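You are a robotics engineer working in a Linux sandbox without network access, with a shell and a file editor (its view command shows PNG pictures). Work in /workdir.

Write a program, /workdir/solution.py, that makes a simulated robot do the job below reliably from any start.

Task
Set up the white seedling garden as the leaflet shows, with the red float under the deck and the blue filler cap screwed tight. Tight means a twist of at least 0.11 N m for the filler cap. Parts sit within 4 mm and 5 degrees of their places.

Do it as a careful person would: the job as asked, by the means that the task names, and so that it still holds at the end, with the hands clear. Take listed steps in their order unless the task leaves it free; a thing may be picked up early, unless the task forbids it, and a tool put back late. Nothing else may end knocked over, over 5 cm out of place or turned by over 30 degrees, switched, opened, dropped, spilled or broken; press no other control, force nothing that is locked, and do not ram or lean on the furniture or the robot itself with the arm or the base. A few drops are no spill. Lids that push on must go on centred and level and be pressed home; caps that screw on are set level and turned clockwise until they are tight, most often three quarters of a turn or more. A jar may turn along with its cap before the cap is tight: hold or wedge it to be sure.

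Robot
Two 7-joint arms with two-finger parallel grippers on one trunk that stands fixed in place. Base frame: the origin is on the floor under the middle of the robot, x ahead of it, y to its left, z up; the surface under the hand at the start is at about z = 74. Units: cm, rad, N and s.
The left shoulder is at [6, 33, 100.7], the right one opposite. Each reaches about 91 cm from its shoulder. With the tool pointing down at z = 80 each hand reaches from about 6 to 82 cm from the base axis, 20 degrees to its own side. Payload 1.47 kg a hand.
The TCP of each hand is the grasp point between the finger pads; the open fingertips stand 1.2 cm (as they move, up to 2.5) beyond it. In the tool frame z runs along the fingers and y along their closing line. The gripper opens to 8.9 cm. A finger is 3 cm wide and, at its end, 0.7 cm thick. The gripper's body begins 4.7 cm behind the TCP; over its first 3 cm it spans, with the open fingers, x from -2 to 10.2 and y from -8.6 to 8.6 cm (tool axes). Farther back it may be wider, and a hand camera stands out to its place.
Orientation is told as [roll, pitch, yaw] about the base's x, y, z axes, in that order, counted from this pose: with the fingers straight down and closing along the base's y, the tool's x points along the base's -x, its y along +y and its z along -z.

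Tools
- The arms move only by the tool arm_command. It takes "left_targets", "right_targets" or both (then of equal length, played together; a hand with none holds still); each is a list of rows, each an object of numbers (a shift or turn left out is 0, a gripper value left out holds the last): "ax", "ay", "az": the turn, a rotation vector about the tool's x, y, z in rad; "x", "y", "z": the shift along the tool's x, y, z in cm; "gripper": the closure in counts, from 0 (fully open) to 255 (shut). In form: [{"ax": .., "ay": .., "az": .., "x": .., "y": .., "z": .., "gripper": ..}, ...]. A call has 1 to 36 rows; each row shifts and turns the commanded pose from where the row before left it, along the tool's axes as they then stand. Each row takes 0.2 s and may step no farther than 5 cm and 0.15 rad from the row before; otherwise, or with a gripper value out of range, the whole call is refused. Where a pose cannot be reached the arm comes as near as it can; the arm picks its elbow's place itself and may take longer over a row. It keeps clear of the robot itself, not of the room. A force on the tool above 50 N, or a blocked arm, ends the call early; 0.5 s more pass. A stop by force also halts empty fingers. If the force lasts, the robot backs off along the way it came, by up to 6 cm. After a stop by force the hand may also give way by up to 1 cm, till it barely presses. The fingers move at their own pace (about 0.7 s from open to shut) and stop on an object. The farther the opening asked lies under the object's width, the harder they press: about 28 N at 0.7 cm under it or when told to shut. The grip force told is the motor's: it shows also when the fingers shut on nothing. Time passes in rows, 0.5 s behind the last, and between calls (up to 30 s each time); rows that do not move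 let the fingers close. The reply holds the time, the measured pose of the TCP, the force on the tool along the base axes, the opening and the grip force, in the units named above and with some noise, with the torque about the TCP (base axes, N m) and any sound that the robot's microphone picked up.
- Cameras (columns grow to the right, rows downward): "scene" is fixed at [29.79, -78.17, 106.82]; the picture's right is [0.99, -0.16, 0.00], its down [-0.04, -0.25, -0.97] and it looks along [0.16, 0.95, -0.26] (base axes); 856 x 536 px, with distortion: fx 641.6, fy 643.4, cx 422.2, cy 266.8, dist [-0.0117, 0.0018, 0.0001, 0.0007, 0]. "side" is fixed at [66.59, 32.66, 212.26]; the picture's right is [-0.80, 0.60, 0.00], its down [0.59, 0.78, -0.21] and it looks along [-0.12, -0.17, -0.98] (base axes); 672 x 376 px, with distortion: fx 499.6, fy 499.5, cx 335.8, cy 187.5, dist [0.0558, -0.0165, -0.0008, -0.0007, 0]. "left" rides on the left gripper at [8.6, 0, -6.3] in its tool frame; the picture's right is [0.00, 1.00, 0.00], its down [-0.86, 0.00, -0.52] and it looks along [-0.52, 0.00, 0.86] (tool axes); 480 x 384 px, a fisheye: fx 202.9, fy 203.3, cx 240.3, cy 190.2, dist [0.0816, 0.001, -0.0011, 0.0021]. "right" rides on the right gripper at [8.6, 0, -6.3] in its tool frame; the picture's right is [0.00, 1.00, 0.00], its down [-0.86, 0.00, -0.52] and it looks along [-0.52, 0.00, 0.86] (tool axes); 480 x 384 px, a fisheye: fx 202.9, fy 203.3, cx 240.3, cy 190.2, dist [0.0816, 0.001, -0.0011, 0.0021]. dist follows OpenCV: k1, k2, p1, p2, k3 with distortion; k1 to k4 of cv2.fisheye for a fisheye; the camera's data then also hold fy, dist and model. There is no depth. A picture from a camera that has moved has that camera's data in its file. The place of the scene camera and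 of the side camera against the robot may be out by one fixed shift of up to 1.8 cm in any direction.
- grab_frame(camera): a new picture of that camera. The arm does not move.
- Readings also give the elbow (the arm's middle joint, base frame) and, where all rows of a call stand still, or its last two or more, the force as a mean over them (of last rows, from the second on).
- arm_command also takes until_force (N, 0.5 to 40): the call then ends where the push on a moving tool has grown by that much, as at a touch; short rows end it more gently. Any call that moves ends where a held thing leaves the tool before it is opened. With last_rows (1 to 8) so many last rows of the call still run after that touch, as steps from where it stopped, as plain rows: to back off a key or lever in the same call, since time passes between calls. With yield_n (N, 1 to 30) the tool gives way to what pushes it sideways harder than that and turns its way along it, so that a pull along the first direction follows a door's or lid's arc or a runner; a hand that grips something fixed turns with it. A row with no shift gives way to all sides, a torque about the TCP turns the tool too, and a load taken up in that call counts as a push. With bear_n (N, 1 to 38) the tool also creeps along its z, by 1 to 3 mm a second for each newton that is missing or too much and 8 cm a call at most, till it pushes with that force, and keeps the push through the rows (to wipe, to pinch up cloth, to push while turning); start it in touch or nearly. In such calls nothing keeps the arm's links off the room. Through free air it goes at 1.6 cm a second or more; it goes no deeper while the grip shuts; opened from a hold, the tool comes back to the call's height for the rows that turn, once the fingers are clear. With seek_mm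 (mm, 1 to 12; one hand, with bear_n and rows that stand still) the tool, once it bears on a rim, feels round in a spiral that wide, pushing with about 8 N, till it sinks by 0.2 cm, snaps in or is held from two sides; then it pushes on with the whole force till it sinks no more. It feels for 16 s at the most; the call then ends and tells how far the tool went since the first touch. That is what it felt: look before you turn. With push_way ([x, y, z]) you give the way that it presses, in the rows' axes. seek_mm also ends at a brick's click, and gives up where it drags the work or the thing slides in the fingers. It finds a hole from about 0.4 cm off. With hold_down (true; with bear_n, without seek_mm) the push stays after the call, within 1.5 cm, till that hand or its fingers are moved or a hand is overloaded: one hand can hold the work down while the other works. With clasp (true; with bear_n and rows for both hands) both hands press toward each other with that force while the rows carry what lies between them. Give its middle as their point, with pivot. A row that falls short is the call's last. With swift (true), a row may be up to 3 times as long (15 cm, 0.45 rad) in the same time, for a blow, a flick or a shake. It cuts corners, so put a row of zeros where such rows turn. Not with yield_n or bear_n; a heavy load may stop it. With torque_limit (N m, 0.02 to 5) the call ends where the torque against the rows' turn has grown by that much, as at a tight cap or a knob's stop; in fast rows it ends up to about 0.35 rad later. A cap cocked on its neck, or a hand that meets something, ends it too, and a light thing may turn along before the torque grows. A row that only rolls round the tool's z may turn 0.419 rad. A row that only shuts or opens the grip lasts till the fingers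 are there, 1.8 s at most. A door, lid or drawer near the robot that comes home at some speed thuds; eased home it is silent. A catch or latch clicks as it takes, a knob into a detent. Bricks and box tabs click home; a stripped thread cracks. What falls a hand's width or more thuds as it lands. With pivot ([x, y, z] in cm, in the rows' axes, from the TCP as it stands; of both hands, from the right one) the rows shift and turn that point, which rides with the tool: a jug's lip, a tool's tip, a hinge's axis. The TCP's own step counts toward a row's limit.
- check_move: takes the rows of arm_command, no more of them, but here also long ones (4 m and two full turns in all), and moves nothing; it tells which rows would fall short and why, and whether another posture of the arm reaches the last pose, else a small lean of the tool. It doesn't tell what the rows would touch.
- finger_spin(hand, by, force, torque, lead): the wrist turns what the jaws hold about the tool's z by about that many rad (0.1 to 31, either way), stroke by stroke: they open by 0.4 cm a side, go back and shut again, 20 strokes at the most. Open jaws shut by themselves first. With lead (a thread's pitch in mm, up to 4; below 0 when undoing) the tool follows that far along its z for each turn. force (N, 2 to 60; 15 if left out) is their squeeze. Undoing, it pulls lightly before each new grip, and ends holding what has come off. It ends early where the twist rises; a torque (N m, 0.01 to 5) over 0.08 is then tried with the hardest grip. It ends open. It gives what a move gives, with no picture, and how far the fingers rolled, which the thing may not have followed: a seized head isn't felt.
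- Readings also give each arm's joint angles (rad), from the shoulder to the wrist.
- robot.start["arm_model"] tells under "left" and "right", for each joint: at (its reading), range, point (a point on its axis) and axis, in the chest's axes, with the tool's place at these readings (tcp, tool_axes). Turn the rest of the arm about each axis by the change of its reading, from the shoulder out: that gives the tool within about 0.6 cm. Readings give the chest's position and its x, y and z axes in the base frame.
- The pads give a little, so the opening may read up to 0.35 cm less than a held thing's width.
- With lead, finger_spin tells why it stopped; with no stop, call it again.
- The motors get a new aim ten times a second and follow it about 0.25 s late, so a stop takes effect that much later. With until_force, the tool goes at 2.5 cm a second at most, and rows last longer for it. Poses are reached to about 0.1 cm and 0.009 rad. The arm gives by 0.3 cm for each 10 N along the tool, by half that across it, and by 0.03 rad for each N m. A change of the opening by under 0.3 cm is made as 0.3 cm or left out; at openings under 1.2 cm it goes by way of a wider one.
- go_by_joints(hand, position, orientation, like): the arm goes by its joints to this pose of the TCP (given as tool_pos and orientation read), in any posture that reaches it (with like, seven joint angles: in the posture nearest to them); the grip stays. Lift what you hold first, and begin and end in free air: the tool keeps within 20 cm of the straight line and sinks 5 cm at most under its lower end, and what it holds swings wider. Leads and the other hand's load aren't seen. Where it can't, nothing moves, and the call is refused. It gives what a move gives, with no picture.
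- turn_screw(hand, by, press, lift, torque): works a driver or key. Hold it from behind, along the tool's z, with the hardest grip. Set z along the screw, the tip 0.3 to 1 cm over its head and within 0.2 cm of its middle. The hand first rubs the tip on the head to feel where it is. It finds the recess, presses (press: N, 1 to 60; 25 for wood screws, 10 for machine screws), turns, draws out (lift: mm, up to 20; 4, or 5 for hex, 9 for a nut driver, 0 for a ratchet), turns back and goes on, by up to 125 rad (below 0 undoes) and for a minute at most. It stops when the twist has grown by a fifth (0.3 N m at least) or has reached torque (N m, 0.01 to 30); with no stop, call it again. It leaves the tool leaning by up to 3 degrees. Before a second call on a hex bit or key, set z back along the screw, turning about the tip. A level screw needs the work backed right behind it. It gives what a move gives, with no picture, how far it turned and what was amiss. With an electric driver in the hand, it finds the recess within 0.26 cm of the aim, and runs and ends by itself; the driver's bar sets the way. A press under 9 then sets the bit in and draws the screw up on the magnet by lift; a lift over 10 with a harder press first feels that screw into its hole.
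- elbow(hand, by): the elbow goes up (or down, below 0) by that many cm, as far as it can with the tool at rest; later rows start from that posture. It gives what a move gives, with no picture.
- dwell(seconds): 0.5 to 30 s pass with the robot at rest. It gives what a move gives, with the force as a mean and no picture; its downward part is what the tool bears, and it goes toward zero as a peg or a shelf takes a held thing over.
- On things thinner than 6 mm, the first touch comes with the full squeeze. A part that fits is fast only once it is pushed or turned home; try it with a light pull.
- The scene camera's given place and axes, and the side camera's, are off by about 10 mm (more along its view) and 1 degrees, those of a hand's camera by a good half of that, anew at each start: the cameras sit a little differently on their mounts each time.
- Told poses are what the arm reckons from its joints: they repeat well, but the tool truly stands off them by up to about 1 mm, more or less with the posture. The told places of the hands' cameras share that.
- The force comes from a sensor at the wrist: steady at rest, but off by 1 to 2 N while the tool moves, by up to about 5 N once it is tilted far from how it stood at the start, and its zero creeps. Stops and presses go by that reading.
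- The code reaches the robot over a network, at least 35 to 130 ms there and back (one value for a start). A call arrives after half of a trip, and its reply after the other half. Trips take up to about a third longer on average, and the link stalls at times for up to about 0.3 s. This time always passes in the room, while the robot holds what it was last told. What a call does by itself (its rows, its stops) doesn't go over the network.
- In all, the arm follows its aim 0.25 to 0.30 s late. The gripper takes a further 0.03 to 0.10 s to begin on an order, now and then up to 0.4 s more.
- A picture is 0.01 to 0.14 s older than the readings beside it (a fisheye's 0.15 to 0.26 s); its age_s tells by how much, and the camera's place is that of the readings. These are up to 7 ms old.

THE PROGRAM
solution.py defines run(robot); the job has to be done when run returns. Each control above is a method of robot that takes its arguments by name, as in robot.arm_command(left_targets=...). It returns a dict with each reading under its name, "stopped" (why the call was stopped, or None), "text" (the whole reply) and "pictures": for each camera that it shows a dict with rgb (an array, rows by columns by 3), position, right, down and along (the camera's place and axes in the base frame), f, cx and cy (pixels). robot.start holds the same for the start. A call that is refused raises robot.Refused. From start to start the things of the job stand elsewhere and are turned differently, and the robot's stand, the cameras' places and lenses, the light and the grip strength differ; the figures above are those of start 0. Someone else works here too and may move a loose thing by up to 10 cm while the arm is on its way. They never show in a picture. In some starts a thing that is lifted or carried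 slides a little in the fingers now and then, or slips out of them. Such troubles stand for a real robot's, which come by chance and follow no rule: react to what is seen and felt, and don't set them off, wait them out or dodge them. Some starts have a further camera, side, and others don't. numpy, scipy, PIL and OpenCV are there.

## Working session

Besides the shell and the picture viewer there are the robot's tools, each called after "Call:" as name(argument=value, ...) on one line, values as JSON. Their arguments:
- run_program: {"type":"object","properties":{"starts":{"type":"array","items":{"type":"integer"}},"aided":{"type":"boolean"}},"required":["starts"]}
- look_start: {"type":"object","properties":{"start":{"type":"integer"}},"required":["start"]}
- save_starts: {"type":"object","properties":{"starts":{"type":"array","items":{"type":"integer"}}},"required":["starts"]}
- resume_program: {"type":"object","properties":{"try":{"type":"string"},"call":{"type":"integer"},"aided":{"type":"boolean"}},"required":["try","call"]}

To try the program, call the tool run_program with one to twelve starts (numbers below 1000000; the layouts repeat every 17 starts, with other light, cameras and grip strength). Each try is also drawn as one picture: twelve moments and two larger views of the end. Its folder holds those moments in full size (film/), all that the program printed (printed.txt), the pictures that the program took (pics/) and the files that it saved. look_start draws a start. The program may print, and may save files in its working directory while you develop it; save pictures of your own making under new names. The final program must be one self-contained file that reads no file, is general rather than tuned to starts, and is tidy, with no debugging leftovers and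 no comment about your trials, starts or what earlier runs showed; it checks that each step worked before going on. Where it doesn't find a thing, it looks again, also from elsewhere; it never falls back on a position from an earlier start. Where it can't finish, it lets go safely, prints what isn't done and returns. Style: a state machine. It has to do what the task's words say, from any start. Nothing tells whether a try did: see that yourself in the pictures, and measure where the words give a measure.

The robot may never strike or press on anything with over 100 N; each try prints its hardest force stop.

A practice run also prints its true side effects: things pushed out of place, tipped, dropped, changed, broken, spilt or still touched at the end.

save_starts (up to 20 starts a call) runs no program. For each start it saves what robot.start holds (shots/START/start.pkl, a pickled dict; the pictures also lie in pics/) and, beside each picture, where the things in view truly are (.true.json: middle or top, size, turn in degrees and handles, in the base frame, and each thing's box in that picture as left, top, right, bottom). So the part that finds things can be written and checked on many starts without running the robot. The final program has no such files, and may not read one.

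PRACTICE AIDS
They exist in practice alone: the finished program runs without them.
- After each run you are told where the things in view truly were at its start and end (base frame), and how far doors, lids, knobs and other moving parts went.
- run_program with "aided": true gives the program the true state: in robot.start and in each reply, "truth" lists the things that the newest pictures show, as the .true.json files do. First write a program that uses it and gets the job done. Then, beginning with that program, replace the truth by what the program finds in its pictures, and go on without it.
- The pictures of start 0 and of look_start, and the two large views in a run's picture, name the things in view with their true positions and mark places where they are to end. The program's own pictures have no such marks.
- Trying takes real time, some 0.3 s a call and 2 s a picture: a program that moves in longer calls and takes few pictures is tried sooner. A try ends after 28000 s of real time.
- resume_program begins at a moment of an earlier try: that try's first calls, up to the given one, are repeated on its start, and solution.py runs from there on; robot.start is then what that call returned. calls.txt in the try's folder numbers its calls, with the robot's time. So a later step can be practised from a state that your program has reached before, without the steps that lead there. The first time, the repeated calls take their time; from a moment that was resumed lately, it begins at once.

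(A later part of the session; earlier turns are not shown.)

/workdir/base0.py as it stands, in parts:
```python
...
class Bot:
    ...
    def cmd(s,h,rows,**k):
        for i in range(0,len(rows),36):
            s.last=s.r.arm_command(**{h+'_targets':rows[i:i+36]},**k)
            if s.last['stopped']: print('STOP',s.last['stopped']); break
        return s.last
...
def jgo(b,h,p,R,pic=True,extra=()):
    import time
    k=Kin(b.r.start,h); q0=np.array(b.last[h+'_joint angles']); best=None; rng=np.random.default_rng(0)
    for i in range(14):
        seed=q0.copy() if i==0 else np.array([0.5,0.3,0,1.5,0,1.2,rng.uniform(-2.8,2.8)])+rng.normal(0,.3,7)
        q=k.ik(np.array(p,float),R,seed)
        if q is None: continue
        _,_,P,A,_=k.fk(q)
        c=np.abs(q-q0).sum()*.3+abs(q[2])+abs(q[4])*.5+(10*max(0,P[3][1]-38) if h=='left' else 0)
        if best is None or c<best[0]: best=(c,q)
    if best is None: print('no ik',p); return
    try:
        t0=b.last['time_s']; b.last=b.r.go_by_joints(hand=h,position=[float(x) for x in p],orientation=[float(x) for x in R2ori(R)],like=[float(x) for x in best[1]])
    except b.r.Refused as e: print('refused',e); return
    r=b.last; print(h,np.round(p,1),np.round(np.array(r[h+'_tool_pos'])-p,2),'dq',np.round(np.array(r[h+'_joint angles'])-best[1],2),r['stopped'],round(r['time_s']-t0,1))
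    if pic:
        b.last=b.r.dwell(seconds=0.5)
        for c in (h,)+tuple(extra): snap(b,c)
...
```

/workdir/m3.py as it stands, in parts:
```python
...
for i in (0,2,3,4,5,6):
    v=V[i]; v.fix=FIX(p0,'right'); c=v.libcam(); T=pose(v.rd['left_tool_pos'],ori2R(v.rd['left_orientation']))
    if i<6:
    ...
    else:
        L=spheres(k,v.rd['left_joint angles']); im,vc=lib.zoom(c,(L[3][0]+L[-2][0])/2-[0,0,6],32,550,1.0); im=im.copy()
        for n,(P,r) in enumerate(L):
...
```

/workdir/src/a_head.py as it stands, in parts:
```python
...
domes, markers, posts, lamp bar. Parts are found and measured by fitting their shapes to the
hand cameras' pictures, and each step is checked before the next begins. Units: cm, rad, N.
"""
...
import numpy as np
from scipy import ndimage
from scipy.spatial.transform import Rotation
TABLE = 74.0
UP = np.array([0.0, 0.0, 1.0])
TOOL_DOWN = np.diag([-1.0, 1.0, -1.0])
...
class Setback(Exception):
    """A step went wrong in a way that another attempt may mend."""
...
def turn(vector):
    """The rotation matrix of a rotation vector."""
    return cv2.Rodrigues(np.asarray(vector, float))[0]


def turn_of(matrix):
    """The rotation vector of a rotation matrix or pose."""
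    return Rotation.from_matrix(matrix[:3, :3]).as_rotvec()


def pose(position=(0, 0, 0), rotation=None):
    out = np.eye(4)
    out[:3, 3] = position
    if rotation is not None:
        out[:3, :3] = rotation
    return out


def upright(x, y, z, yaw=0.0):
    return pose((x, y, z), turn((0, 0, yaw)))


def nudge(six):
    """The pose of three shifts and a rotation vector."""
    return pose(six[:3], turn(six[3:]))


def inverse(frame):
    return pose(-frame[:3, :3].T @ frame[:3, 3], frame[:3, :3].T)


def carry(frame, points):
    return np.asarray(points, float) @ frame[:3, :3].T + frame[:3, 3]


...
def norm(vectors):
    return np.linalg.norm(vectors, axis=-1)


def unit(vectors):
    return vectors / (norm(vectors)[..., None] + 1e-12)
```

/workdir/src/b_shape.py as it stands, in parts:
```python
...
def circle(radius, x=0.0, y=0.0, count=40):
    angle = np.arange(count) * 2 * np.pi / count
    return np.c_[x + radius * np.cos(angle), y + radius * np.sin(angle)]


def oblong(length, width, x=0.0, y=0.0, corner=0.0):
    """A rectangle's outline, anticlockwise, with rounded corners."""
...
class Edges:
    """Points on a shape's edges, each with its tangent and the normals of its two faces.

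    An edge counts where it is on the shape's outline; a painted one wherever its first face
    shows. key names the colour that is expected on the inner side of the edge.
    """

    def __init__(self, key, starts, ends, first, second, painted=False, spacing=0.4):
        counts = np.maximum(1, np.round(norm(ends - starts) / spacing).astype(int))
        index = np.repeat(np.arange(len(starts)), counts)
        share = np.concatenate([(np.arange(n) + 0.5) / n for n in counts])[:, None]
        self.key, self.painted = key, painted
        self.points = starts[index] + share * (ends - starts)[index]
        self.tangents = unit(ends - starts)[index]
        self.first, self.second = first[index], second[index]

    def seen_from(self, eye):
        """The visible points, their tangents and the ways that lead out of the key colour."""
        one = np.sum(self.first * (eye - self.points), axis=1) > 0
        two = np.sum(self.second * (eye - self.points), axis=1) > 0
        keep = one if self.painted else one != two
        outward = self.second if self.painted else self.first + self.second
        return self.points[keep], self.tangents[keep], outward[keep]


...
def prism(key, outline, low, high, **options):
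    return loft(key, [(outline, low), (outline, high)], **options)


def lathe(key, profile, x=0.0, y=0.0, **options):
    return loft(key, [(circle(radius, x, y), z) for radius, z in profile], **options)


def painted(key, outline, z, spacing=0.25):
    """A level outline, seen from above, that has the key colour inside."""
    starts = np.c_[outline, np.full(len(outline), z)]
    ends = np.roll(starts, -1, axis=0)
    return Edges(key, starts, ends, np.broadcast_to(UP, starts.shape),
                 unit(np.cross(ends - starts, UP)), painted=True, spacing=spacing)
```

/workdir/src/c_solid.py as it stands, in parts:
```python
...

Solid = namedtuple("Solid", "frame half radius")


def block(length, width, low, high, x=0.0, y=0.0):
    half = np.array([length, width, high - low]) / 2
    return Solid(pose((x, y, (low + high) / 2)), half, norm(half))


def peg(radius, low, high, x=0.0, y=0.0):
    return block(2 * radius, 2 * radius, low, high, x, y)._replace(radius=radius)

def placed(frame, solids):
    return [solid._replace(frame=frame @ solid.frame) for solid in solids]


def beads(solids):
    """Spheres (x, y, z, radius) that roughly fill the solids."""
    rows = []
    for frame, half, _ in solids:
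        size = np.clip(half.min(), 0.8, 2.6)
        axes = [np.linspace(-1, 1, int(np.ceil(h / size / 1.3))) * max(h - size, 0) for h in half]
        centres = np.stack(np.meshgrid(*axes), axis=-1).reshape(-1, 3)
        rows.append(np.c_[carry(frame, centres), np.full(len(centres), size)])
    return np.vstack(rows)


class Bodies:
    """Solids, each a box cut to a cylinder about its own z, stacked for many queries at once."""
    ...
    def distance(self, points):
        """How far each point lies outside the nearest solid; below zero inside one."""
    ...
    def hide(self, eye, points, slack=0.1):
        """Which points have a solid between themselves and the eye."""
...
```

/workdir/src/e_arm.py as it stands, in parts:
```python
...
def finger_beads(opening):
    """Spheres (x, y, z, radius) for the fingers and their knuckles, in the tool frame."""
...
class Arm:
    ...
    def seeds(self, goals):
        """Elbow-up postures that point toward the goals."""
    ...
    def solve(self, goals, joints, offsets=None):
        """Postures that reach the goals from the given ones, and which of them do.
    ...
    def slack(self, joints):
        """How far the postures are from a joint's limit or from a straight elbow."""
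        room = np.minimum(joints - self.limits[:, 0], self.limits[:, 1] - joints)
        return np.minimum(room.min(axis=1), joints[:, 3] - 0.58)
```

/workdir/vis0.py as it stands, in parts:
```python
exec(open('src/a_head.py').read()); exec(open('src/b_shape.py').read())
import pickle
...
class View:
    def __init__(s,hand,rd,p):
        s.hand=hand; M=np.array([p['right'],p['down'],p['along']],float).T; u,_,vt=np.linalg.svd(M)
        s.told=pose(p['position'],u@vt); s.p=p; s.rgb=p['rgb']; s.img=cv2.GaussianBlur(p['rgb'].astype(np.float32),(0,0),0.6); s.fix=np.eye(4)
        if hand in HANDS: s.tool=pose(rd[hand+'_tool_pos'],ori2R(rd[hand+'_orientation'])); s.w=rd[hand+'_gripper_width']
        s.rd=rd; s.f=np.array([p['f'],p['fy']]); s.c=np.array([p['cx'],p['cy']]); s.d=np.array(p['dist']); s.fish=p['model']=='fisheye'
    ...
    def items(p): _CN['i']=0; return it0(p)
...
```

View /workdir/v/a.png

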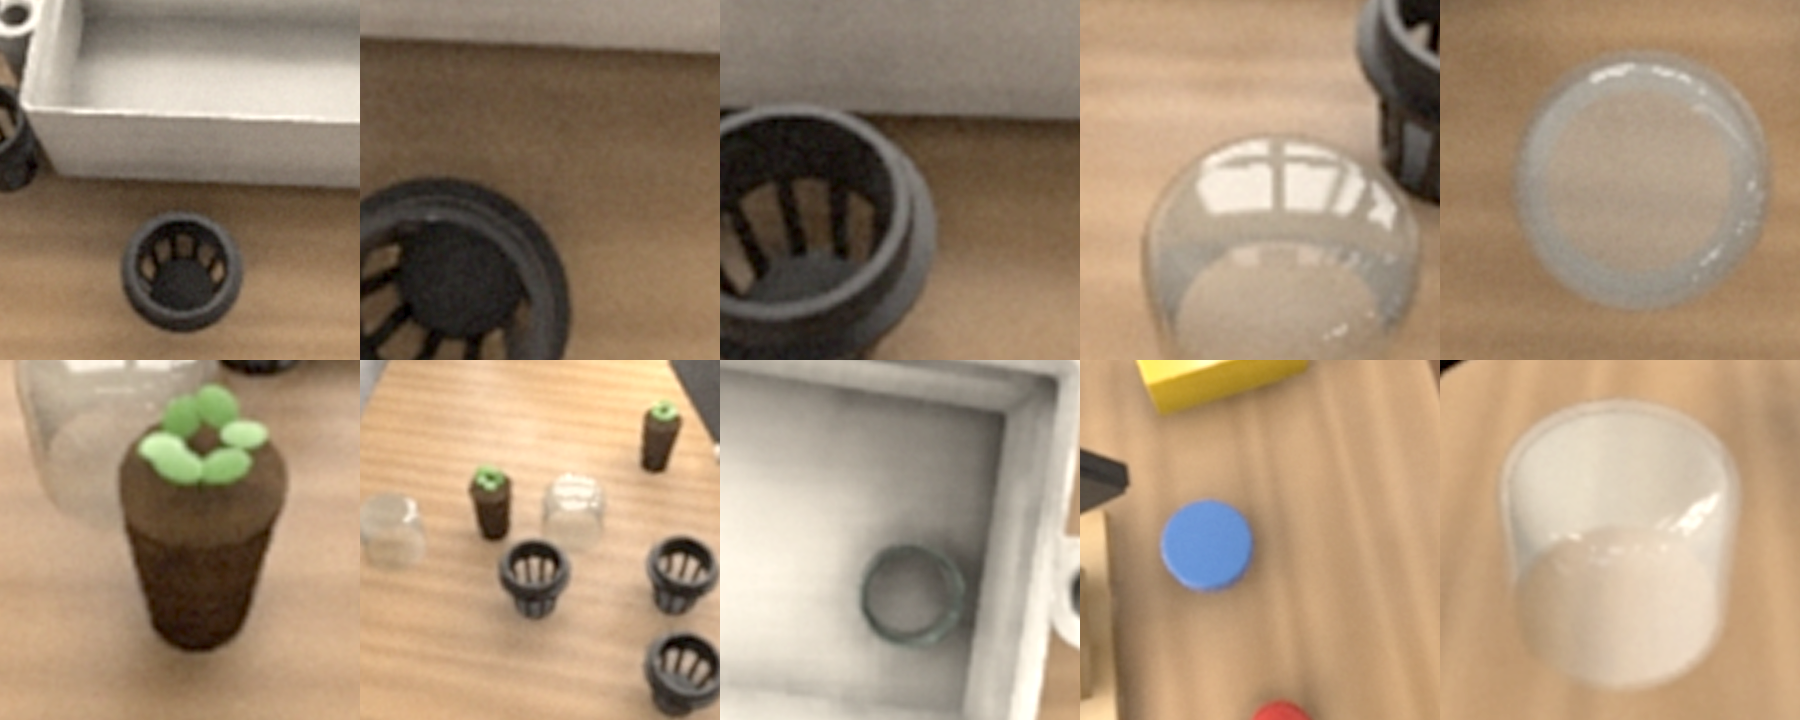

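```bash
cd /workdir && python3 - <<'E'
import re
s=open('src/c_solid.py').read()
s=s.replace('Solid = namedtuple("Solid", "frame half radius")','Solid = namedtuple("Solid", "frame half radius colour")')
s=s.replace('''def block(length, width, low, high, x=0.0, y=0.0):
    half = np.array([length, width, high - low]) / 2
    return Solid(pose((x, y, (low + high) / 2)), half, norm(half))


def peg(radius, low, high, x=0.0, y=0.0):
    return block(2 * radius, 2 * radius, low, high, x, y)._replace(radius=radius)''','''def block(length, width, low, high, x=0.0, y=0.0, colour=None):
    """A box; one that has a colour also serves to spot its thing in the pictures."""
    half = np.array([length, width, high - low]) / 2
    return Solid(pose((x, y, (low + high) / 2)), half, norm(half), colour)


def peg(radius, low, high, x=0.0, y=0.0, colour=None):
    return block(2 * radius, 2 * radius, low, high, x, y, colour)._replace(radius=radius)''')
s=s.replace('for frame, half, _ in solids:','for frame, half, _, _ in solids:')
open('src/c_solid.py','w').write(s)
s=open('src/b_shape.py').read()
s=s.replace('shows. key names the colour that is expected on the inner side of the edge.','shows. colour names what is expected on the inner side of the edge; None allows anything.').replace('out of the key colour','out of the colour').replace('has the key colour inside','has the colour inside')
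s=re.sub(r'\bkey\b','colour',s)
open('src/b_shape.py','w').write(s)
E
cat > src/d_parts.py <<'E'

# ---------------------------------------------------------------- the parts

# Colours as log(red / green), log(green / blue) and 0.3 log(brightness), less the table's.
COLOURS = {
    "white": (-0.23, -0.28, 0.1), "slate": (-0.37, -0.25, -0.14), "black": (-0.17, -0.24, -0.45),
    "brown": (0.13, 0.15, -0.42), "clear": (-0.17, -0.2, 0.07), "red": (1.0, -0.12, -0.17),
    "blue": (-0.7, -0.84, -0.05), "green": (-0.57, 0.38, -0.12), "purple": (0.1, -0.75, -0.15),
    "yellow": (0.0, 1.15, -0.08)}

# The fingertips reach down to point and close over width, starting from opening. At yaw 0
# they close along the part's y.
Grip = namedtuple("Grip", "point yaw width opening")
# A kind looks the same in so many places in one turn about its z; ROUND stands for any turn.
Kind = namedtuple("Kind", "name solids edges places grips", defaults=(1, ()))
ROUND = 24

HOLE_XS, HOLE_Y, RAIL_Y = (-6.8, 0.0, 6.8), 1.2, -3.8
STEM_X, NECK_X, SOCKET_X = -12.2, 12.2, 16.3
PLATE, RAIL_TOP, NECK_TOP, RIM, SOCKET_TOP = 0.4, 1.9, 2.2, 7.05, 6.5

TANK = Kind(
    "tank",
    [block(30, 11, 4.5, 5.5, colour="white"), peg(1.6, 0.5, 2.0, STEM_X, HOLE_Y)]
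    + [block(30, 0.35, 0, RIM, y=y) for y in (-5.33, 5.33)]
    + [block(0.35, 11, 0, RIM, x) for x in (-14.83, 14.83)]
    + [peg(1.37, 0, SOCKET_TOP, x) for x in (-SOCKET_X, SOCKET_X)],
    [prism("white", oblong(30, 11, corner=0.4), 0, RIM),
     prism("slate", circle(1.6, STEM_X, HOLE_Y, 24), 0.5, 2.0, spacing=0.2)]
    + [prism("white", circle(1.37, x, 0, 24), 0, SOCKET_TOP) for x in (-SOCKET_X, SOCKET_X)]
    + [painted("black", circle(0.74, x, 0, 20), SOCKET_TOP) for x in (-SOCKET_X, SOCKET_X)])

DECK = Kind(
    "deck",
    [block(29.3, 10.3, 0, PLATE, colour="slate"), block(18.6, 1.4, PLATE, RAIL_TOP, y=RAIL_Y),
     peg(1.45, PLATE, NECK_TOP, NECK_X, HOLE_Y)],
    [prism("slate", oblong(29.3, 10.3), 0, PLATE),
     prism("slate", circle(0.7, STEM_X, HOLE_Y, 16), 0, PLATE, hole=True),
     painted("black", circle(1.05, NECK_X, HOLE_Y, 24), NECK_TOP)]
    + [prism("slate", circle(2.15, x, HOLE_Y), 0, PLATE, hole=True) for x in HOLE_XS]
    + [painted("black", oblong(2.55, 0.6, x, RAIL_Y), RAIL_TOP) for x in HOLE_XS],
    grips=[Grip((x, RAIL_Y, PLATE + 0.25), yaw, 1.4, 3.6) for x in (0, -3.4, 3.4)
           for yaw in (0, np.pi)])

FLOAT = Kind(
    "float", [peg(1.2, 0, 1.75, colour="red"), peg(0.3, 1.75, 8.1, colour="red")],
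    [lathe("red", [(1.2, 0), (1.2, 1.75)]), lathe("red", [(0.3, 1.75), (0.3, 8.1)], spacing=0.25)],
    ROUND, [Grip((0, 0, 5.9), 0, 0.6, 2.6)])

CAP = Kind(
    "cap", [peg(1.76, 0, 1.77, colour="blue")], [lathe("blue", [(1.76, 0), (1.76, 1.77)])],
    ROUND, [Grip((0, 0, 0.3), 0, 3.5, 5.2)])

CUP = Kind(
    "net cup",
    [peg(1.75, 0, 3.7, colour="black"), peg(2.55, 3.7, 4.0, colour="black"), peg(2.12, 4.0, 5.0)],
    [lathe("black", [(1.45, 0), (2.0, 3.7)]), lathe("black", [(2.55, 3.7), (2.55, 4.0)]),
     lathe("black", [(2.12, 4.0), (2.12, 5.0)])],
    ROUND, [Grip((0, 0, 3.1), 0, 5.1, 6.6)])

PLUG = Kind(
    "plug", [peg(1.45, 0, 3.5, colour="brown"), peg(1.65, 3.5, 5.2, colour="brown"),
             peg(1.0, 5.8, 6.6, colour="green")],
    [lathe("brown", [(1.25, 0), (1.65, 5.2)])], ROUND, [Grip((0, 0, 3.6), 0, 3.3, 4.9)])

DOME = Kind(
    "dome", [peg(2.5, 0, 4.5, colour="clear")],
    [lathe("clear", [(2.5, 0), (2.5, 4.2), (2.25, 4.5)])], ROUND, [Grip((0, 0, 1.8), 0, 5.0, 6.6)])

MARKERS = [Kind(
    colour + " marker", [block(2.4, 0.3, 0, 2.0), block(2.4, 0.3, 2.0, 4.6, colour=colour)],
    [prism(colour, oblong(2.4, 0.3), 0, 4.6, spacing=0.2)], 2,
    [Grip((0, 0, 2.6), np.pi / 2, 2.4, 3.8)]) for colour in ("green", "purple", "yellow")]

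POST = Kind(
    "post", [peg(0.7, 0, 17)], [lathe(None, [(0.7, 0), (0.7, 17)])],
    ROUND, [Grip((0, 0, 13.5), 0, 1.4, 3.2)])

BAR = Kind(
    "lamp bar",
    [block(36.4, 4.2, 1.7, 2.75, colour="white")]
    + [peg(1.8, 0, 1.7, x) for x in (-SOCKET_X, SOCKET_X)],
    [prism("white", oblong(36.4, 4.2, corner=1.9), 1.7, 2.75)]
    + [prism("slate", circle(1.8, x, 0, 24), 0, 1.7) for x in (-SOCKET_X, SOCKET_X)],
    2, [Grip((0, 0, 1.0), 0, 4.2, 5.8)])

# The rack's y runs from its markers to its posts.
RACK_MARKERS, RACK_POSTS = (0.0, 5.0, -5.0), ((-2.75, 11.7), (2.75, 11.7))
RACK = Kind("rack", [block(9.5, 23, 0, 1.2, y=2.5), block(10.5, 4.5, 0, 4.0, y=11.7)]
            + [block(4.6, 1.4, 1.2, 2.7, y=y) for y in RACK_MARKERS], [])

# A leaflet leans back, toward its stand's y.
STAND = Kind("leaflet", [block(42.3, 7, 0, 1, y=3.8, colour="white"), block(40, 13, 0, 4, y=10)], [])
SHEET = Kind("sheet", [block(42.3, 0.6, 0, 30.2, y=0.3)],
             [prism("white", oblong(42.3, 0.6, y=0.3), 0, 30.2, spacing=0.8)])
SHEET_ON_STAND = pose(rotation=turn((-0.49, 0, 0)))


class Thing:
    """Something in the room. It rides on its base, a thing or a hand, if it has one."""

    def __init__(self, kind, frame=np.eye(4), base=None):
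        self.kind, self.name = kind, kind.name
        self.base, self.riders, self.local = None, [], frame
        self.mount(base, frame)

    @property
    def frame(self):
        return self.base.frame @ self.local if self.base else self.local

    @frame.setter
    def frame(self, frame):
        self.local = inverse(self.base.frame) @ frame if self.base else frame

    def mount(self, base, local=None):
        """Let it ride on another base, or on none, where it is or at the given place on it."""
        frame = self.frame
        if self.base:
            self.base.riders.remove(self)
        if base:
            base.riders.append(self)
        self.base = base
        self.frame = frame
        if local is not None:
            self.local = local

    def group(self):
        """The thing and all that rides on it."""
        return [self] + [thing for rider in self.riders for thing in rider.group()]

    def solids(self, origin=np.eye(4)):
        """The solids of its group, as seen from the given frame."""
        return [solid for thing in self.group()
                for solid in placed(inverse(origin) @ thing.frame, thing.kind.solids)]

E
cat > src/f_sight.py <<'E'

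# ---------------------------------------------------------------- seeing

CELL = 0.5
GRID = np.stack(np.meshgrid(np.arange(15, 105, CELL), np.arange(-75, 75, CELL), indexing="ij"), -1)
DRAWS = np.random.default_rng(0).uniform(-2, 2, (1500, 12))

# share: how much of the edges that should show was found; count: how many points that is.
Match = namedtuple("Match", "frame share count correction spread")


def tint(colours):
    red, green, blue = np.moveaxis(np.log(np.maximum(colours, 0) + 6), -1, 0)
    return np.stack([red - green, green - blue, 0.1 * (red + green + blue)], axis=-1)


class View:
    """A picture from a hand's fisheye camera."""

    def __init__(self, hand, picture):
        self.hand = hand
        axes = np.transpose([picture["right"], picture["down"], picture["along"]])
        self.told = pose(picture["position"], turn(turn_of(axes)))
        self.focus = np.array([picture["f"], picture["fy"]])
        self.centre = np.array([picture["cx"], picture["cy"]])
        self.lens = np.r_[picture["dist"][::-1], 1.0]
        self.colours = cv2.GaussianBlur(picture["rgb"].astype(np.float32), (0, 0), 0.6)
        self.free = np.zeros(self.colours.shape[:2], np.uint8)
        cv2.circle(self.free, self.centre.astype(int), 228, 1, -1)
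        self.free[:6] = self.free[325:] = 0
        fingers = finger_beads(hand.opening)
        centres = carry(hand.frame, fingers[:, :3])
        sizes = self.focus[0] * (fingers[:, 3] + hand.doubt) / norm(centres - self.camera[:3, 3])
        for pixel, size in zip(self.project(centres), sizes):
            cv2.circle(self.free, pixel.astype(int), int(1.15 * size), 0, -1)

    @property
    def camera(self):
        return self.told @ self.hand.correction

    def project(self, points, camera=None):
        camera = self.camera if camera is None else camera
        local = (points - camera[:3, 3]) @ camera[:3, :3]
        angle = np.arctan2(norm(local[..., :2]), local[..., 2])
        bent = angle * np.polyval(self.lens, angle ** 2)
        return self.centre + self.focus * unit(local[..., :2]) * bent[..., None]

    def sample(self, pixels):
        return cv2.remap(self.colours, pixels.astype(np.float32), None, cv2.INTER_CUBIC)

    def shows(self, points, scenery):
        """Which points are in the picture and hidden neither by the hand nor by the scenery."""
        pixels = np.clip(self.project(points), 0, np.subtract(self.free.shape[::-1], 1)).astype(int)
        shown = self.free[pixels[..., 1], pixels[..., 0]] > 0
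        if scenery and shown.any():
            shown[shown] = ~scenery.hide(self.camera[:3, 3], points[shown])
        return shown

    def plan(self, grid, z, scenery=None):
        """The tints seen at a level grid of points, and which of the points show."""
        points = np.dstack([grid, np.full(grid.shape[:2], z)])
        return tint(self.sample(self.project(points))) - self.hand.wood, self.shows(points, scenery)

    def edge_profiles(self, points, tangents, outward, colours, reach):
        """Scan across expected edges, in half pixels: their normals, where edges are, how sure."""
        pixels = self.project(points)
        along = unit(self.project(points + 0.01 * tangents) - pixels)
        normals = along[:, ::-1] * (1, -1)
        leaving = np.sum(normals * (self.project(points + 0.01 * outward) - pixels), axis=1)
        normals *= np.where(leaving < 0, -1, 1)[:, None]
        steps = np.arange(-2 * reach - 4, 2 * reach + 5) / 2
        lines = pixels[:, None] + steps[:, None] * normals[:, None]
        profile = sum(self.sample(lines + k * along[:, None]) for k in (-1, 0, 1)) / 3
        contrast = norm(profile[:, 2:] - profile[:, :-2])
        before, peak, after = contrast[:, 2:-4], contrast[:, 3:-3], contrast[:, 4:-2]
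        tints = tint(profile) - self.hand.wood
        unlike = norm(tints - colours[:, None])
        step = np.where(np.isnan(unlike[:, :1]), 0.7 * norm(tints[:, 8:] - tints[:, :-8]),
                        unlike[:, 8:] - unlike[:, :-8])
        sure = np.clip(step / 0.08 - 0.3, 0, 1) * np.clip(peak / 4 - 0.3, 0, 1)
        sure *= (peak >= before) & (peak > after) * (0.6 + 0.4 * np.tanh(peak / 15))
        places = steps[4:-4] + 0.25 * (before - after) / np.minimum(before - 2 * peak + after, -1e-6)
        return normals, places, sure


def visible_edges(thing, view, scenery, alone):
    """Points, tangents, outward ways and colours of the edges that a view should show."""
    rows = []
    for part in [thing] if alone else thing.group():
        frame = part.frame
        for edges in part.kind.edges:
            points, tangents, outward = edges.seen_from(carry(inverse(frame), view.camera[:3, 3]))
            colours = np.tile(COLOURS.get(edges.colour, (np.nan,) * 3), (len(points), 1))
            rows.append(np.c_[carry(frame, points), tangents @ frame[:3, :3].T,
                              outward @ frame[:3, :3].T, colours])
    rows = np.vstack(rows)
    return np.hsplit(rows[view.shows(rows[:, :3], scenery)], 4)


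def scan(thing, views, others, pivot, spread, widest, alone):
    """Edge profiles in all views, with how each point would shift for each unknown."""
    scenery = Bodies(others + thing.solids())
    found = []
    for view in views:
        points, *rest = visible_edges(thing, view, scenery, alone)
        if len(points) < 8:
            continue
        normals, places, sure = view.edge_profiles(points, *rest, widest)
        pixels, slopes = view.project(points), []
        for column in spread.T * 0.01:
            moved = carry(pivot @ nudge(column[:6]) @ inverse(pivot), points)
            shifted = view.project(moved, view.camera @ nudge(column[6:]))
            slopes.append(np.sum((shifted - pixels) * normals, axis=1) / 0.01)
        found.append((np.transpose(slopes), places, sure))
    return [np.vstack(column) for column in zip(*found)]


def vote(slopes, sure):
    """The values of the unknowns, out of many drawn, that bring most points near an edge."""
    some = slice(None, None, 1 + len(slopes) // 400)
    slopes, best = slopes[some], np.zeros(slopes.shape[1])
    for scale, width in ((1.0, 3.0), (0.25, 1.5)):
        heat = ndimage.grey_dilation(sure[some], structure=-0.3 * (np.arange(-6, 7)[None] / width) ** 2)
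        heat = np.pad(np.maximum(heat, 0), ((0, 0), (1, 1)))
        draws = np.vstack([best, best + scale * DRAWS[:, :len(best)]])
        index = np.clip(np.rint(2 * draws @ slopes.T) + heat.shape[1] // 2, 0, heat.shape[1] - 1)
        scores = heat[np.arange(len(slopes)), index.astype(int)].mean(axis=1)
        best = draws[np.argmax(scores - 0.004 * np.sum(draws ** 2, axis=1))]
    return best


def fit(thing, views, others, spread, pivot=None, alone=False):
    """Fit the edges of a thing, and of its riders, to the views. Nothing is changed.

    spread tells how far the thing may be off: six amounts for shifts and turns in the pivot
    frame, or a matrix whose columns also hold six for the camera's mount. others are solids
    that may hide it.
    """
    if np.ndim(spread) == 1:
        spread = np.eye(12, 6)[:, np.flatnonzero(spread)] * np.extract(spread, spread)
    pivot = thing.frame if pivot is None else pivot
    frame, hand = thing.frame, views[0].hand
    correction, total = hand.correction, np.zeros(spread.shape[1])
    match = Match(frame, 0.0, 0, correction, spread)
    for round_ in range(3):
        scanned = scan(thing, views, others, pivot, spread, 4 if round_ else 24, alone)
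        if not scanned:
            break
        slopes, places, sure = scanned
        change = np.zeros_like(total) if round_ else vote(slopes, sure)
        for width in (2.0, 1.5, 1.0, 0.8):
            misses = places - (slopes @ change)[:, None]
            nearest = np.argmax(sure * np.exp(-0.5 * (misses / (1.5 * width)) ** 2), axis=1)[:, None]
            miss, trust = (np.take_along_axis(a, nearest, 1)[:, 0] for a in (misses, sure))
            weights = trust / (1 + (miss / width) ** 2) ** 2
            firmness = slopes.T @ (slopes * weights[:, None]) + np.eye(len(total))
            change += np.linalg.solve(firmness, slopes.T @ (weights * miss) - total - change)
        total += change
        shift = spread @ total
        thing.frame = pivot @ nudge(shift[:6]) @ inverse(pivot) @ frame
        hand.correction = correction @ nudge(shift[6:])
        hits = np.minimum(trust / 0.5, 1) * np.exp(-0.5 * miss ** 2)
        match = Match(thing.frame, hits.mean(), hits.sum(), hand.correction,
                      spread @ np.linalg.cholesky(np.linalg.inv(firmness)))
    thing.frame, hand.correction = frame, correction
    return match


def likeness(views, grid, z, colour, scenery):
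    """How much each point of a level grid looks like the colour, over all views that show it."""
    total, count = 0.0, 0.3
    for view in views:
        tints, shown = view.plan(grid, z, scenery)
        like = 1 - norm(tints - COLOURS[colour]) / norm(np.array(COLOURS[colour]))
        total, count = total + shown * np.clip(like, 0, 0.7) / 0.7, count + shown
    return (total / count).astype(np.float32)


def spot(thing, views, others, rest, area, most):
    """Frames at which the colours in the views suggest the thing, resting in the given way."""
    (x0, x1), (y0, y1) = area
    rows, columns = (np.flatnonzero((axis >= low) & (axis <= high)) for axis, low, high
                     in ((GRID[:, 0, 0], x0, x1), (GRID[0, :, 1], y0, y1)))
    grid, scenery = GRID[np.ix_(rows, columns)], Bodies(others) if others else None
    marks = placed(rest, [solid for solid in thing.solids(thing.frame) if solid.colour])
    plans = [likeness(views, grid, mark.frame[2, 3], mark.colour, scenery) for mark in marks]
    size = int(max(norm(mark.frame[:2, 3]) + norm(mark.half) for mark in marks) / CELL) + 6
    window = np.stack(np.mgrid[-size:size + 1, -size:size + 1], axis=-1) * CELL
    places = thing.kind.places if rest[2, 2] ** 2 > 0.9 else 1
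    yaws = np.arange(0, 2 * np.pi / places, 0.3 if size < 16 or places == ROUND else 0.1)
    scores = np.zeros((len(yaws),) + grid.shape[:2], np.float32)
    for score, yaw in zip(scores, yaws):
        for mark, plan in zip(placed(upright(0, 0, 0, yaw), marks), plans):
            gap = Bodies([mark]).distance(np.dstack([window, np.full(window.shape[:2], mark.frame[2, 3])]))
            inside, band = gap < 0.2, (gap > 1.0) & (gap < 2.5)
            kernel = (inside / inside.sum() - band / band.sum()) / len(marks)
            score += cv2.filter2D(plan, -1, kernel, borderType=cv2.BORDER_REPLICATE)
    near = (max(1, len(yaws) // 4), 7, 7)
    peaks = np.argwhere((scores == ndimage.maximum_filter(scores, near, mode="wrap")) & (scores > 0.08))
    peaks = peaks[np.argsort(-scores[tuple(peaks.T)])][:most]
    return [(upright(*grid[i, j], 0, yaws[k]) @ rest, scores[k, i, j]) for k, i, j in peaks]

E
cat > src/g_hand.py <<'E'

# ---------------------------------------------------------------- moving a hand

CAMERA_SPOT, CAMERA_LEAN = np.array([8.65, 0.0, -6.3]), 0.544
GRIP_COUNTS = ((0.0, 0.6, 1.2, 2.6, 4.68, 6.81, 8.89), (255, 240, 220, 180, 120, 60, 0))
CLUTTER = block(200, 300, 0, TABLE + 8.5, x=115)


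def rows_between(start, goal, step=4.0):
    """The rows of arm_command that lead straight from one pose to another."""
    spin = turn_of(inverse(start) @ goal)
    shift = start[:3, :3].T @ (goal - start)[:3, 3]
    count = int(max(1, np.ceil(norm(shift) / step), np.ceil(norm(spin) / 0.13)))
    values = [np.r_[turn(-spin * k / count) @ shift, spin] / count for k in range(count)]
    return [dict(zip(("x", "y", "z", "ax", "ay", "az"), row.tolist())) for row in values]


class Hand:
    """One arm with its gripper and camera."""

    def __init__(self, room, side):
        self.room, self.side, self.riders = room, side, []
        self.arm = Arm(room.readings, side)
        self.correction, self.doubt, self.wood = np.eye(4), 0.8, np.zeros(3)

    def reading(self, name):
        return np.array(self.room.readings[f"{self.side}_{name}"], float)

    @property
    def frame(self):
        rotation = Rotation.from_euler("xyz", self.reading("orientation")).as_matrix()
        return pose(self.reading("tool_pos"), rotation @ TOOL_DOWN)

    @property
    def joints(self):
        return self.reading("joint angles")

    @property
    def opening(self):
        return float(self.reading("gripper_width"))

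    def beads(self, opening=None):
        return np.vstack([PALM_BEADS, finger_beads(self.opening if opening is None else opening)])

    def solids(self):
        centres, radii = self.arm.spheres(self.joints[None], self.beads()[::2])
        return [peg(r, z - r, z + r, x, y) for (x, y, z), r in zip(centres[0], radii)]

    # Planning

    def gaps(self, joints, obstacles, spheres):
        """How far each sphere of the arm and hand keeps from the obstacles, in each posture."""
        centres, radii = self.arm.spheres(joints, spheres)
        gaps = obstacles.distance(centres) - radii
        own = len(self.arm.bulk)
        trunk = Bodies([peg(9, 0, self.arm.shoulder[2] + 6, *self.arm.shoulder[:2])])
        gaps[:, own:] = np.minimum(gaps[:, own:], trunk.distance(centres[:, own:]) - radii[own:])
        return gaps

    def postures(self, strokes, obstacles, spheres):
        """For each stroke, a row of tool poses, the cost and first posture of its best way."""
        strokes, ways = np.asarray(strokes), len(ELBOW_OFFSETS)
        goals, offsets = np.repeat(strokes, ways, axis=0), np.tile(ELBOW_OFFSETS, len(strokes))
        wrists = goals[..., :3, 3] - 24.7 * goals[..., :3, 2]
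        alive = np.flatnonzero((norm(wrists - self.arm.shoulder) < 72.5).all(axis=1))
        costs, first = 0.02 * np.abs(offsets), self.arm.seeds(goals[:, 0])
        joints, own = first[alive], len(self.arm.bulk)
        for k in range(goals.shape[1]):
            if not len(alive):
                break
            joints, good = self.arm.solve(goals[alive, k], joints, None if k else offsets[alive])
            if not k:
                first[alive] = joints
                costs[alive] += 0.04 * np.abs(joints - self.joints).sum(axis=1)
            gaps = self.gaps(joints, obstacles, spheres)
            cramped = np.maximum(1 - gaps[:, :own].min(axis=1) / 4, 0) ** 2
            cramped += np.maximum(1 - gaps[:, own:].min(axis=1) / 1.0, 0) ** 2
            cramped += np.maximum(1 - self.arm.slack(joints) / 0.5, 0) ** 2
            cramped += np.maximum(1 - np.abs(joints[:, 5]) / 0.4, 0) ** 2
            costs[alive] += 3 * cramped / goals.shape[1]
            good &= gaps.min(axis=1) > 0
            alive, joints = alive[good], joints[good]
        costs[np.setdiff1d(np.arange(len(costs)), alive)] = np.inf
        best = np.argmin(costs.reshape(-1, ways), axis=1) + ways * np.arange(len(strokes))
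        return costs[best], first[best]

    def lifted(self, joints):
        """Postures with the tool raised, and drawn in a little where the arm is stretched."""
        tool = self.arm.tools(joints[None])[0]
        inward = (self.arm.shoulder - tool[:3, 3]) * (1, 1, 0)
        inward = unit(inward) * np.clip((norm(inward) - 55) / 40, 0, 0.4)
        found = []
        for height in (4, 8, 13, 19, 26):
            goal = pose(height * (UP + inward * (height > 4))) @ tool
            (joints,), (good,) = self.arm.solve(goal[None], joints[None])
            found += [joints] * bool(good)
        return found

    def route(self, goal):
        """The postures to pass on the way to a goal posture."""
        start, spheres = self.joints, self.beads()
        for load in self.riders:
            spheres = np.vstack([spheres, beads(load.solids(self.frame))])
        solids = self.room.obstacles(self)
        near, wide = Bodies(solids), Bodies(solids + [CLUTTER])
        ends = self.gaps(np.array([start, goal]), near, spheres)
        wanted = np.r_[np.full(len(self.arm.bulk), 0.5), np.full(len(spheres), 1.5)]
        sides = [[start] + self.lifted(start), [goal] + self.lifted(goal)]
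        folded = [np.array([self.arm.sign * 0 + bearing, -0.3, -0.3 * bearing, 1.9, 0, 1.4, roll])
                  for bearing in (0.2, 0.8) for roll in (start[6], goal[6])]
        nodes = np.array(sides[0] + sides[1] + folded)
        side = np.repeat([0, 1, 2], [len(sides[0]), len(sides[1]), len(folded)])
        spans = np.abs(nodes[:, None] - nodes) @ np.array([1, 1, 1, 1, 0.5, 0.5, 0.2])
        lengths, last, passed = spans + 0.3, len(sides[0]), set()

        def passable(a, b):
            shares = np.linspace(0, 1, 4 + int(spans[a, b] / 0.04))[:, None]
            joints = nodes[a] + shares * (nodes[b] - nodes[a])
            path = self.arm.tools(joints)[:, :3, 3]
            if (norm(path - path[0] - shares * (path[-1] - path[0])).max() > 15
                    or path[:, 2].min() < min(path[0, 2], path[-1, 2]) - 3.5):
                return False
            local = side[a] == side[b] < 2 or (norm((path - path[0])[:, :2]).max() < 4 and spans[a, b] < 0.3)
            allowed = np.min([wanted] + [ends[k] - 0.3 for k in {side[a], side[b]} - {2}
                                         if local or {a, b} & {0, last}], axis=0)
            return (self.gaps(joints, near if local else wide, spheres) > allowed).all()

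        while True:
            _, before = dijkstra(lengths, indices=last, return_predecessors=True)
            chain = [0]
            while chain[-1] not in (last, -9999):
                chain.append(before[chain[-1]])
            if chain[-1] != last:
                raise Setback(f"the {self.side} arm has no clear way")
            for a, b in zip(chain, chain[1:]):
                if (a, b) not in passed and not passable(a, b):
                    lengths[a, b] = lengths[b, a] = np.inf
                    break
                passed.add((a, b))
            else:
                return nodes[chain[1:]]

    # Acting

    def travel(self, goal):
        """Go to a posture through free air."""
        for joints in self.route(goal):
            tool = self.arm.tools(joints[None])[0]
            angles = Rotation.from_matrix(tool[:3, :3] @ TOOL_DOWN).as_euler("xyz")
            stopped = self.room.call("go_by_joints", hand=self.side, position=tool[:3, 3].tolist(),
                                     orientation=angles.tolist(), like=joints.tolist())
            if stopped:
                raise Setback(f"the {self.side} arm was stopped: {stopped}")

    def command(self, rows, **options):
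        return self.room.call("arm_command", **{self.side + "_targets": rows}, **options)

    def shift(self, goal, step=4.0, **options):
        """Move the tool straight to a pose; tells why it stopped short, if it did."""
        return self.command(rows_between(self.frame, goal, step), **options)

    def settle(self, goal, within=0.03):
        """Work the joints' slack out until the tool is at the pose."""
        for _ in range(4):
            miss = inverse(self.frame) @ goal
            if norm(miss[:3, 3]) + 10 * norm(turn_of(miss)) < 2 * within or self.shift(goal):
                return

    def set_opening(self, opening):
        self.command([{"gripper": int(round(np.interp(opening, *GRIP_COUNTS)))}])

    def picture(self):
        self.room.call("dwell", seconds=0.5)
        return View(self, self.room.robot.grab_frame(camera=self.side)["pictures"][self.side])

    def look_at(self, point, distance, bearings, slants=(0.55, 0.3, 0.75)):
        """Take a picture of a point from the best of the given bearings."""
        tools = []
        for bearing in bearings:
            for slant in slants:
                rotation = turn(bearing * UP) @ turn((0, CAMERA_LEAN - slant, 0)) @ TOOL_DOWN
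                sight = rotation @ (-np.sin(CAMERA_LEAN), 0, np.cos(CAMERA_LEAN))
                tools.append([pose(point - distance * sight - rotation @ CAMERA_SPOT, rotation)])
        obstacles = Bodies(self.room.obstacles(self) + [CLUTTER])
        costs, joints = self.postures(tools, obstacles, self.beads() + (0, 0, 0, 1.5))
        costs += np.tile(0.2 * np.arange(len(slants)), len(bearings))
        if np.isinf(costs.min()):
            raise Setback(f"the {self.side} camera can't be brought to look at {point.round()}")
        self.travel(joints[np.argmin(costs)])
        return self.picture()

E
sed -i 's/^from scipy import ndimage$/from scipy import ndimage\nfrom scipy.sparse.csgraph import dijkstra/' src/a_head.py
```

```text
(no output)
```

```bash
cd /workdir && sed -i 's/self.arm.sign \* 0 + bearing/bearing/' src/g_hand.py && cat > src/h_room.py <<'E'

# ---------------------------------------------------------------- the room as it is known

WALL_BEHIND_EDGE = 3.0
# Room kept free for tall things until they have been found.
UNSURVEYED = [block(200, 300, 0, TABLE + 20, x=125), block(200, 300, 0, TABLE + 28, x=168)]


class Room:
    """The robot, its latest readings and the things that it has found."""

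    def __init__(self, robot):
        self.robot, self.readings = robot, robot.start
        self.left, self.right = self.hands = [Hand(self, side) for side in HANDS]
        self.things, self.unknown, self.wall = [], UNSURVEYED, np.inf
        self.views = [View(hand, robot.start["pictures"][hand.side]) for hand in self.hands]
        for view in self.views:
            tints, shown = view.plan(GRID[50:130:2, 50:240:2], TABLE)
            wooden = shown & (norm(tints[..., :2] - (0.27, 0.38)) < 0.2)
            view.hand.wood = np.median(tints[wooden], axis=0)

    def call(self, control, **arguments):
        """Use one of the robot's controls; tells why it was stopped, if it was."""
        self.readings = getattr(self.robot, control)(**arguments)
        return self.readings["stopped"]

    def scenery(self, but=()):
        """The solids of all known things but the given ones."""
        return [solid for thing in self.things if thing not in but
                for solid in placed(thing.frame, thing.kind.solids)]

    def obstacles(self, hand, but=()):
        """All that the hand and its load must keep clear of."""
        other, = set(self.hands) - {hand}
        room = [block(400, 400, 0, TABLE), block(400, 100, 0, 300, y=self.wall + 50)]
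        return room + self.unknown + other.solids() + self.scenery([*but, *hand.riders])

    def find_wall(self, views):
        """The wall stands just past the table's left end, where the wood's colour ends."""
        grid = GRID[60:120, 200:]
        wooden = shown = 0
        for view in views:
            tints, seen = view.plan(grid, TABLE)
            wooden += (seen & (norm(tints[..., :2]) < 0.17)).sum(axis=0)
            shown += seen.sum(axis=0)
        end = np.argmax(np.cumsum(wooden - 0.4 * shown))
        self.wall = grid[0, end, 1] + WALL_BEHIND_EDGE

    def rest(self, hand):
        """Take the hand out of the other's way."""
        y = hand.arm.sign * min(30 if hand is self.left else 46, self.wall - 18)
        if norm(hand.frame[:3, 3] - (30, y, 114)) > 2:
            tools = [[upright(30, y, 114, yaw) @ pose(rotation=TOOL_DOWN)] for yaw in range(6)]
            costs, joints = hand.postures(tools, Bodies(self.obstacles(hand)), hand.beads())
            hand.travel(joints[np.argmin(costs)])

E
cat > build.sh <<'E'
#!/bin/bash
# build.sh [dev files...] : concatenates src/*.py (+ dev files) into solution.py
cd /workdir; cat src/*.py "$@" | cat -s > /tmp/s.py
python3 - <<'P'
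import re
s=open('/tmp/s.py').read()
s=re.sub(r'\n+(?=(def |class |# -----))',lambda m:'\n\n\n',s)
s=re.sub(r'(# -----[^\n]*)\n+(?=def |class )',r'\1\n\n',s)
s=re.sub(r'(\n    [^\n]*\n)\n(?=[A-Z#])',r'\1\n\n',s)
open('/workdir/solution.py','w').write(s.rstrip()+'\n')
P
python3 -m py_compile solution.py && wc -l solution.py
E
chmod +x build.sh; mkdir -p dev; cat > dev/log.py <<'E'

import pickle, os, traceback
np.set_printoptions(precision=2, suppress=True, linewidth=170)
LOG = []
_view_init = View.__init__
def _logged(self, hand, picture):
    _view_init(self, hand, picture)
    self.number = len(LOG)
    LOG.append((hand.side, {k: v for k, v in hand.room.readings.items() if k not in ('pictures', 'text')}, dict(picture)))
View.__init__ = _logged
_call = Room.call
def _told(self, control, **a):
    t = self.readings['time_s']; s = _call(self, control, **a); r = self.readings
    side = a.get('hand') or ('left' if 'left_targets' in a else 'right')
    if control == 'go_by_joints':
        print(f"  go {side} {np.array(a['position'])} q {np.array(r[side+'_joint angles'])} dq {np.abs(np.array(r[side+'_joint angles'])-a['like']).max():.2f} dp {norm(np.array(r[side+'_tool_pos'])-a['position']):.2f} {r['time_s']-t:.1f}s {s or ''}")
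    elif control != 'dwell':
        o = {k: v for k, v in a.items() if not k.endswith('targets')}
        print(f"  {control[:6]} {side} {o or ''} -> {r[side+'_tool_pos']} F {r[side+'_wrist_force']} T {r[side+'_torque']} w {r[side+'_gripper_width']} g {r[side+'_grip_force']} el {np.array(r[side+'_elbow'])[1]} {r['time_s']-t:.1f}s {s or ''} {[(k, r[k]) for k in r if 'sound' in k or 'heard' in k] or ''}")
    return s
Room.call = _told
def dump(): pickle.dump(LOG, open('log.pkl', 'wb'))
E
cat > dev/survey.py <<'E'

def run(robot):
    room = Room(robot)
    try:
        room.find_wall(room.views[:1]); print('wall', room.wall, room.left.wood, room.right.wood)
        for b in (0, -1.57, 3.14):
            room.right.look_at(np.array([58, -22, TABLE]), 44, [b, b - .3, b + .3])
        room.rest(room.right)
        for b in (0, 1.57, 3.14):
            room.left.look_at(np.array([58, 24, TABLE]), 44, [b, b - .3, b + .3])
        room.rest(room.left)
    except Exception:
        traceback.print_exc()
    dump()
E
cat > fake.py <<'E'
"""kinematic stand-in for the robot"""
import pickle, numpy as np
class Fake:
    class Refused(Exception): pass
    def __init__(s,n,ns):
        s.start=pickle.load(open(f'shots/{n}/start.pkl','rb')); s.r=dict(s.start); s.ns=ns; s.arms={h:ns['Arm'](s.start,h) for h in('left','right')}
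    def setq(s,h,q):
        ns=s.ns; T=s.arms[h].tools(np.array([q]))[0]; s.r=dict(s.r)
        s.r[h+'_joint angles']=list(q); s.r[h+'_tool_pos']=T[:3,3].round(2).tolist(); s.r[h+'_orientation']=ns['Rotation'].from_matrix(T[:3,:3]@ns['TOOL_DOWN']).as_euler('xyz').tolist(); s.r['stopped']=None
    def go_by_joints(s,hand,position,orientation,like): s.setq(hand,like); return s.r
    def dwell(s,seconds): s.r['stopped']=None; return s.r
    def grab_frame(s,camera): return {'pictures':s.start['pictures']}
    def arm_command(s,**k):
        ns=s.ns; h='left' if 'left_targets' in k else 'right'; q=np.array([s.r[h+'_joint angles']]); T=s.arms[h].tools(q)[0]
        for row in k[h+'_targets']:
            T=T@ns['nudge']([row.get(a,0) for a in('x','y','z','ax','ay','az')]); q,ok=s.arms[h].solve(T[None],q); s.setq(h,q[0])
            if 'gripper' in row: s.r[h+'_gripper_width']=float(np.interp(row['gripper'],ns['GRIP_COUNTS'][1][::-1],ns['GRIP_COUNTS'][0][::-1]))
        return s.r
E
./build.sh dev/log.py dev/survey.py && cat > t1.py <<'E'
import time,io,contextlib
from fake import Fake
ns={}; exec(open('solution.py').read(),ns); ns['dump']=lambda:0
for n in list(range(17))+list(range(19,38)):
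    t=time.time(); f=io.StringIO()
    with contextlib.redirect_stdout(f): ns['run'](Fake(n,ns))
    o=f.getvalue().splitlines(); print(n,o[0],len(o),round(time.time()-t,1))
    if n==1: print('\n'.join(o))
E
python3 t1.py 2>&1 | tail -70
```

```text
982 solution.py
Traceback (most recent call last):
  File "<string>", line 979, in run
  File "<string>", line 939, in rest
  File "<string>", line 840, in travel
  File "<string>", line 827, in route
Setback: the left arm has no clear way
0 wall 59.0 [0.27 0.35 1.34] [0.27 0.37 1.39] 9 0.4
1 wall 49.5 [0.26 0.36 1.44] [0.23 0.34 1.45] 9 0.5
wall 49.5 [0.26 0.36 1.44] [0.23 0.34 1.45]
  go right [ 44.33 -17.77 105.26] q [ 0.38 -0.23  0.    2.04 -0.    1.33 -2.46] dq 0.00 dp 0.00 0.0s 
  go right [ 53.76  -8.33 105.26] q [ 0.48  0.2  -0.    1.54 -0.01  1.4  -1.39] dq 0.00 dp 0.00 0.0s 
  go right [ 63.86 -20.2  107.83] q [ 0.21  0.2   0.    1.55  0.02  1.15 -0.09] dq 0.00 dp 0.00 0.0s 
  go right [ 30.  -31.5 114. ] q [ 0.06 -0.75  0.    2.17  0.    1.73  0.2 ] dq 0.00 dp 0.00 0.0s 
  go left [ 44.33  19.77 105.26] q [-0.41 -0.33  0.64  2.06  0.2   1.35 -2.68] dq 0.00 dp 0.00 0.0s 
  go left [ 53.76  10.33 105.26] q [ 0.45  0.17 -0.    1.58 -0.01  1.39 -1.42] dq 0.00 dp 0.00 0.0s 
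  go left [ 63.85  22.18 107.83] q [ 0.17  0.18  0.01  1.57  0.03  1.15 -0.14] dq 0.00 dp 0.00 0.0s 
  go left [ 30.  30. 114.] q [-0.19 -0.77  0.17  2.16  0.12  1.74 -0.19] dq 0.00 dp 0.00 0.0s 
2 wall 48.5 [0.26 0.34 1.41] [0.22 0.33 1.42] 9 0.5
3 wall 55.0 [0.27 0.37 1.37] [0.29 0.4  1.39] 9 0.5
4 wall 63.0 [0.27 0.36 1.37] [0.29 0.38 1.41] 9 0.5
5 wall 59.0 [0.29 0.37 1.39] [0.32 0.41 1.39] 9 0.5
6 wall 65.0 [0.25 0.37 1.38] [0.3  0.39 1.42] 9 0.5
7 wall 49.5 [0.29 0.37 1.37] [0.29 0.38 1.44] 9 0.5
8 wall 54.0 [0.26 0.37 1.39] [0.26 0.43 1.36] 9 0.3
9 wall 49.0 [0.24 0.37 1.46] [0.24 0.41 1.46] 9 0.5
10 wall 49.0 [0.21 0.39 1.41] [0.24 0.42 1.47] 9 0.6
11 wall 63.0 [0.29 0.34 1.39] [0.29 0.37 1.39] 9 0.5
12 wall 55.0 [0.24 0.38 1.43] [0.22 0.38 1.46] 9 0.5
13 wall 64.5 [0.24 0.36 1.33] [0.25 0.38 1.45] 9 0.6
14 wall 49.5 [0.25 0.35 1.45] [0.3  0.4  1.49] 9 0.5
15 wall 55.0 [0.26 0.41 1.43] [0.29 0.43 1.43] 9 0.5
16 wall 48.5 [0.2  0.34 1.38] [0.25 0.38 1.41] 9 0.5
19 wall 49.5 [0.26 0.37 1.41] [0.26 0.37 1.47] 9 0.4
20 wall 54.0 [0.27 0.4  1.4 ] [0.29 0.41 1.5 ] 9 0.5
21 wall 64.0 [0.27 0.37 1.44] [0.29 0.4  1.45] 9 0.5
22 wall 60.0 [0.22 0.32 1.41] [0.27 0.37 1.43] 9 0.5
23 wall 64.5 [0.26 0.39 1.37] [0.25 0.4  1.42] 9 0.5
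24 wall 50.0 [0.26 0.37 1.42] [0.24 0.36 1.43] 9 0.5
25 wall 54.5 [0.32 0.38 1.45] [0.27 0.39 1.48] 9 0.4
26 wall 50.0 [0.27 0.38 1.37] [0.29 0.4  1.41] 9 0.4
27 wall 49.5 [0.29 0.4  1.39] [0.26 0.4  1.42] 9 0.5
28 wall 65.0 [0.24 0.33 1.43] [0.25 0.35 1.47] 9 0.4
29 wall 54.0 [0.24 0.38 1.49] [0.23 0.38 1.48] 9 0.4
30 wall 64.5 [0.18 0.31 1.37] [0.3  0.41 1.46] 9 0.5
31 wall 49.5 [0.28 0.35 1.36] [0.27 0.37 1.43] 9 0.5
32 wall 54.5 [0.3  0.4  1.41] [0.29 0.42 1.48] 9 0.5
33 wall 50.5 [0.26 0.35 1.5 ] [0.24 0.37 1.48] 9 0.5
34 wall 60.5 [0.28 0.4  1.4 ] [0.25 0.39 1.4 ] 9 0.5
35 wall 49.5 [0.23 0.35 1.39] [0.24 0.38 1.41] 9 0.5
36 wall 48.0 [0.26 0.36 1.42] [0.25 0.34 1.47] 8 1.0
37 wall 53.0 [0.24 0.38 1.39] [0.21 0.37 1.41] 9 0.5
```

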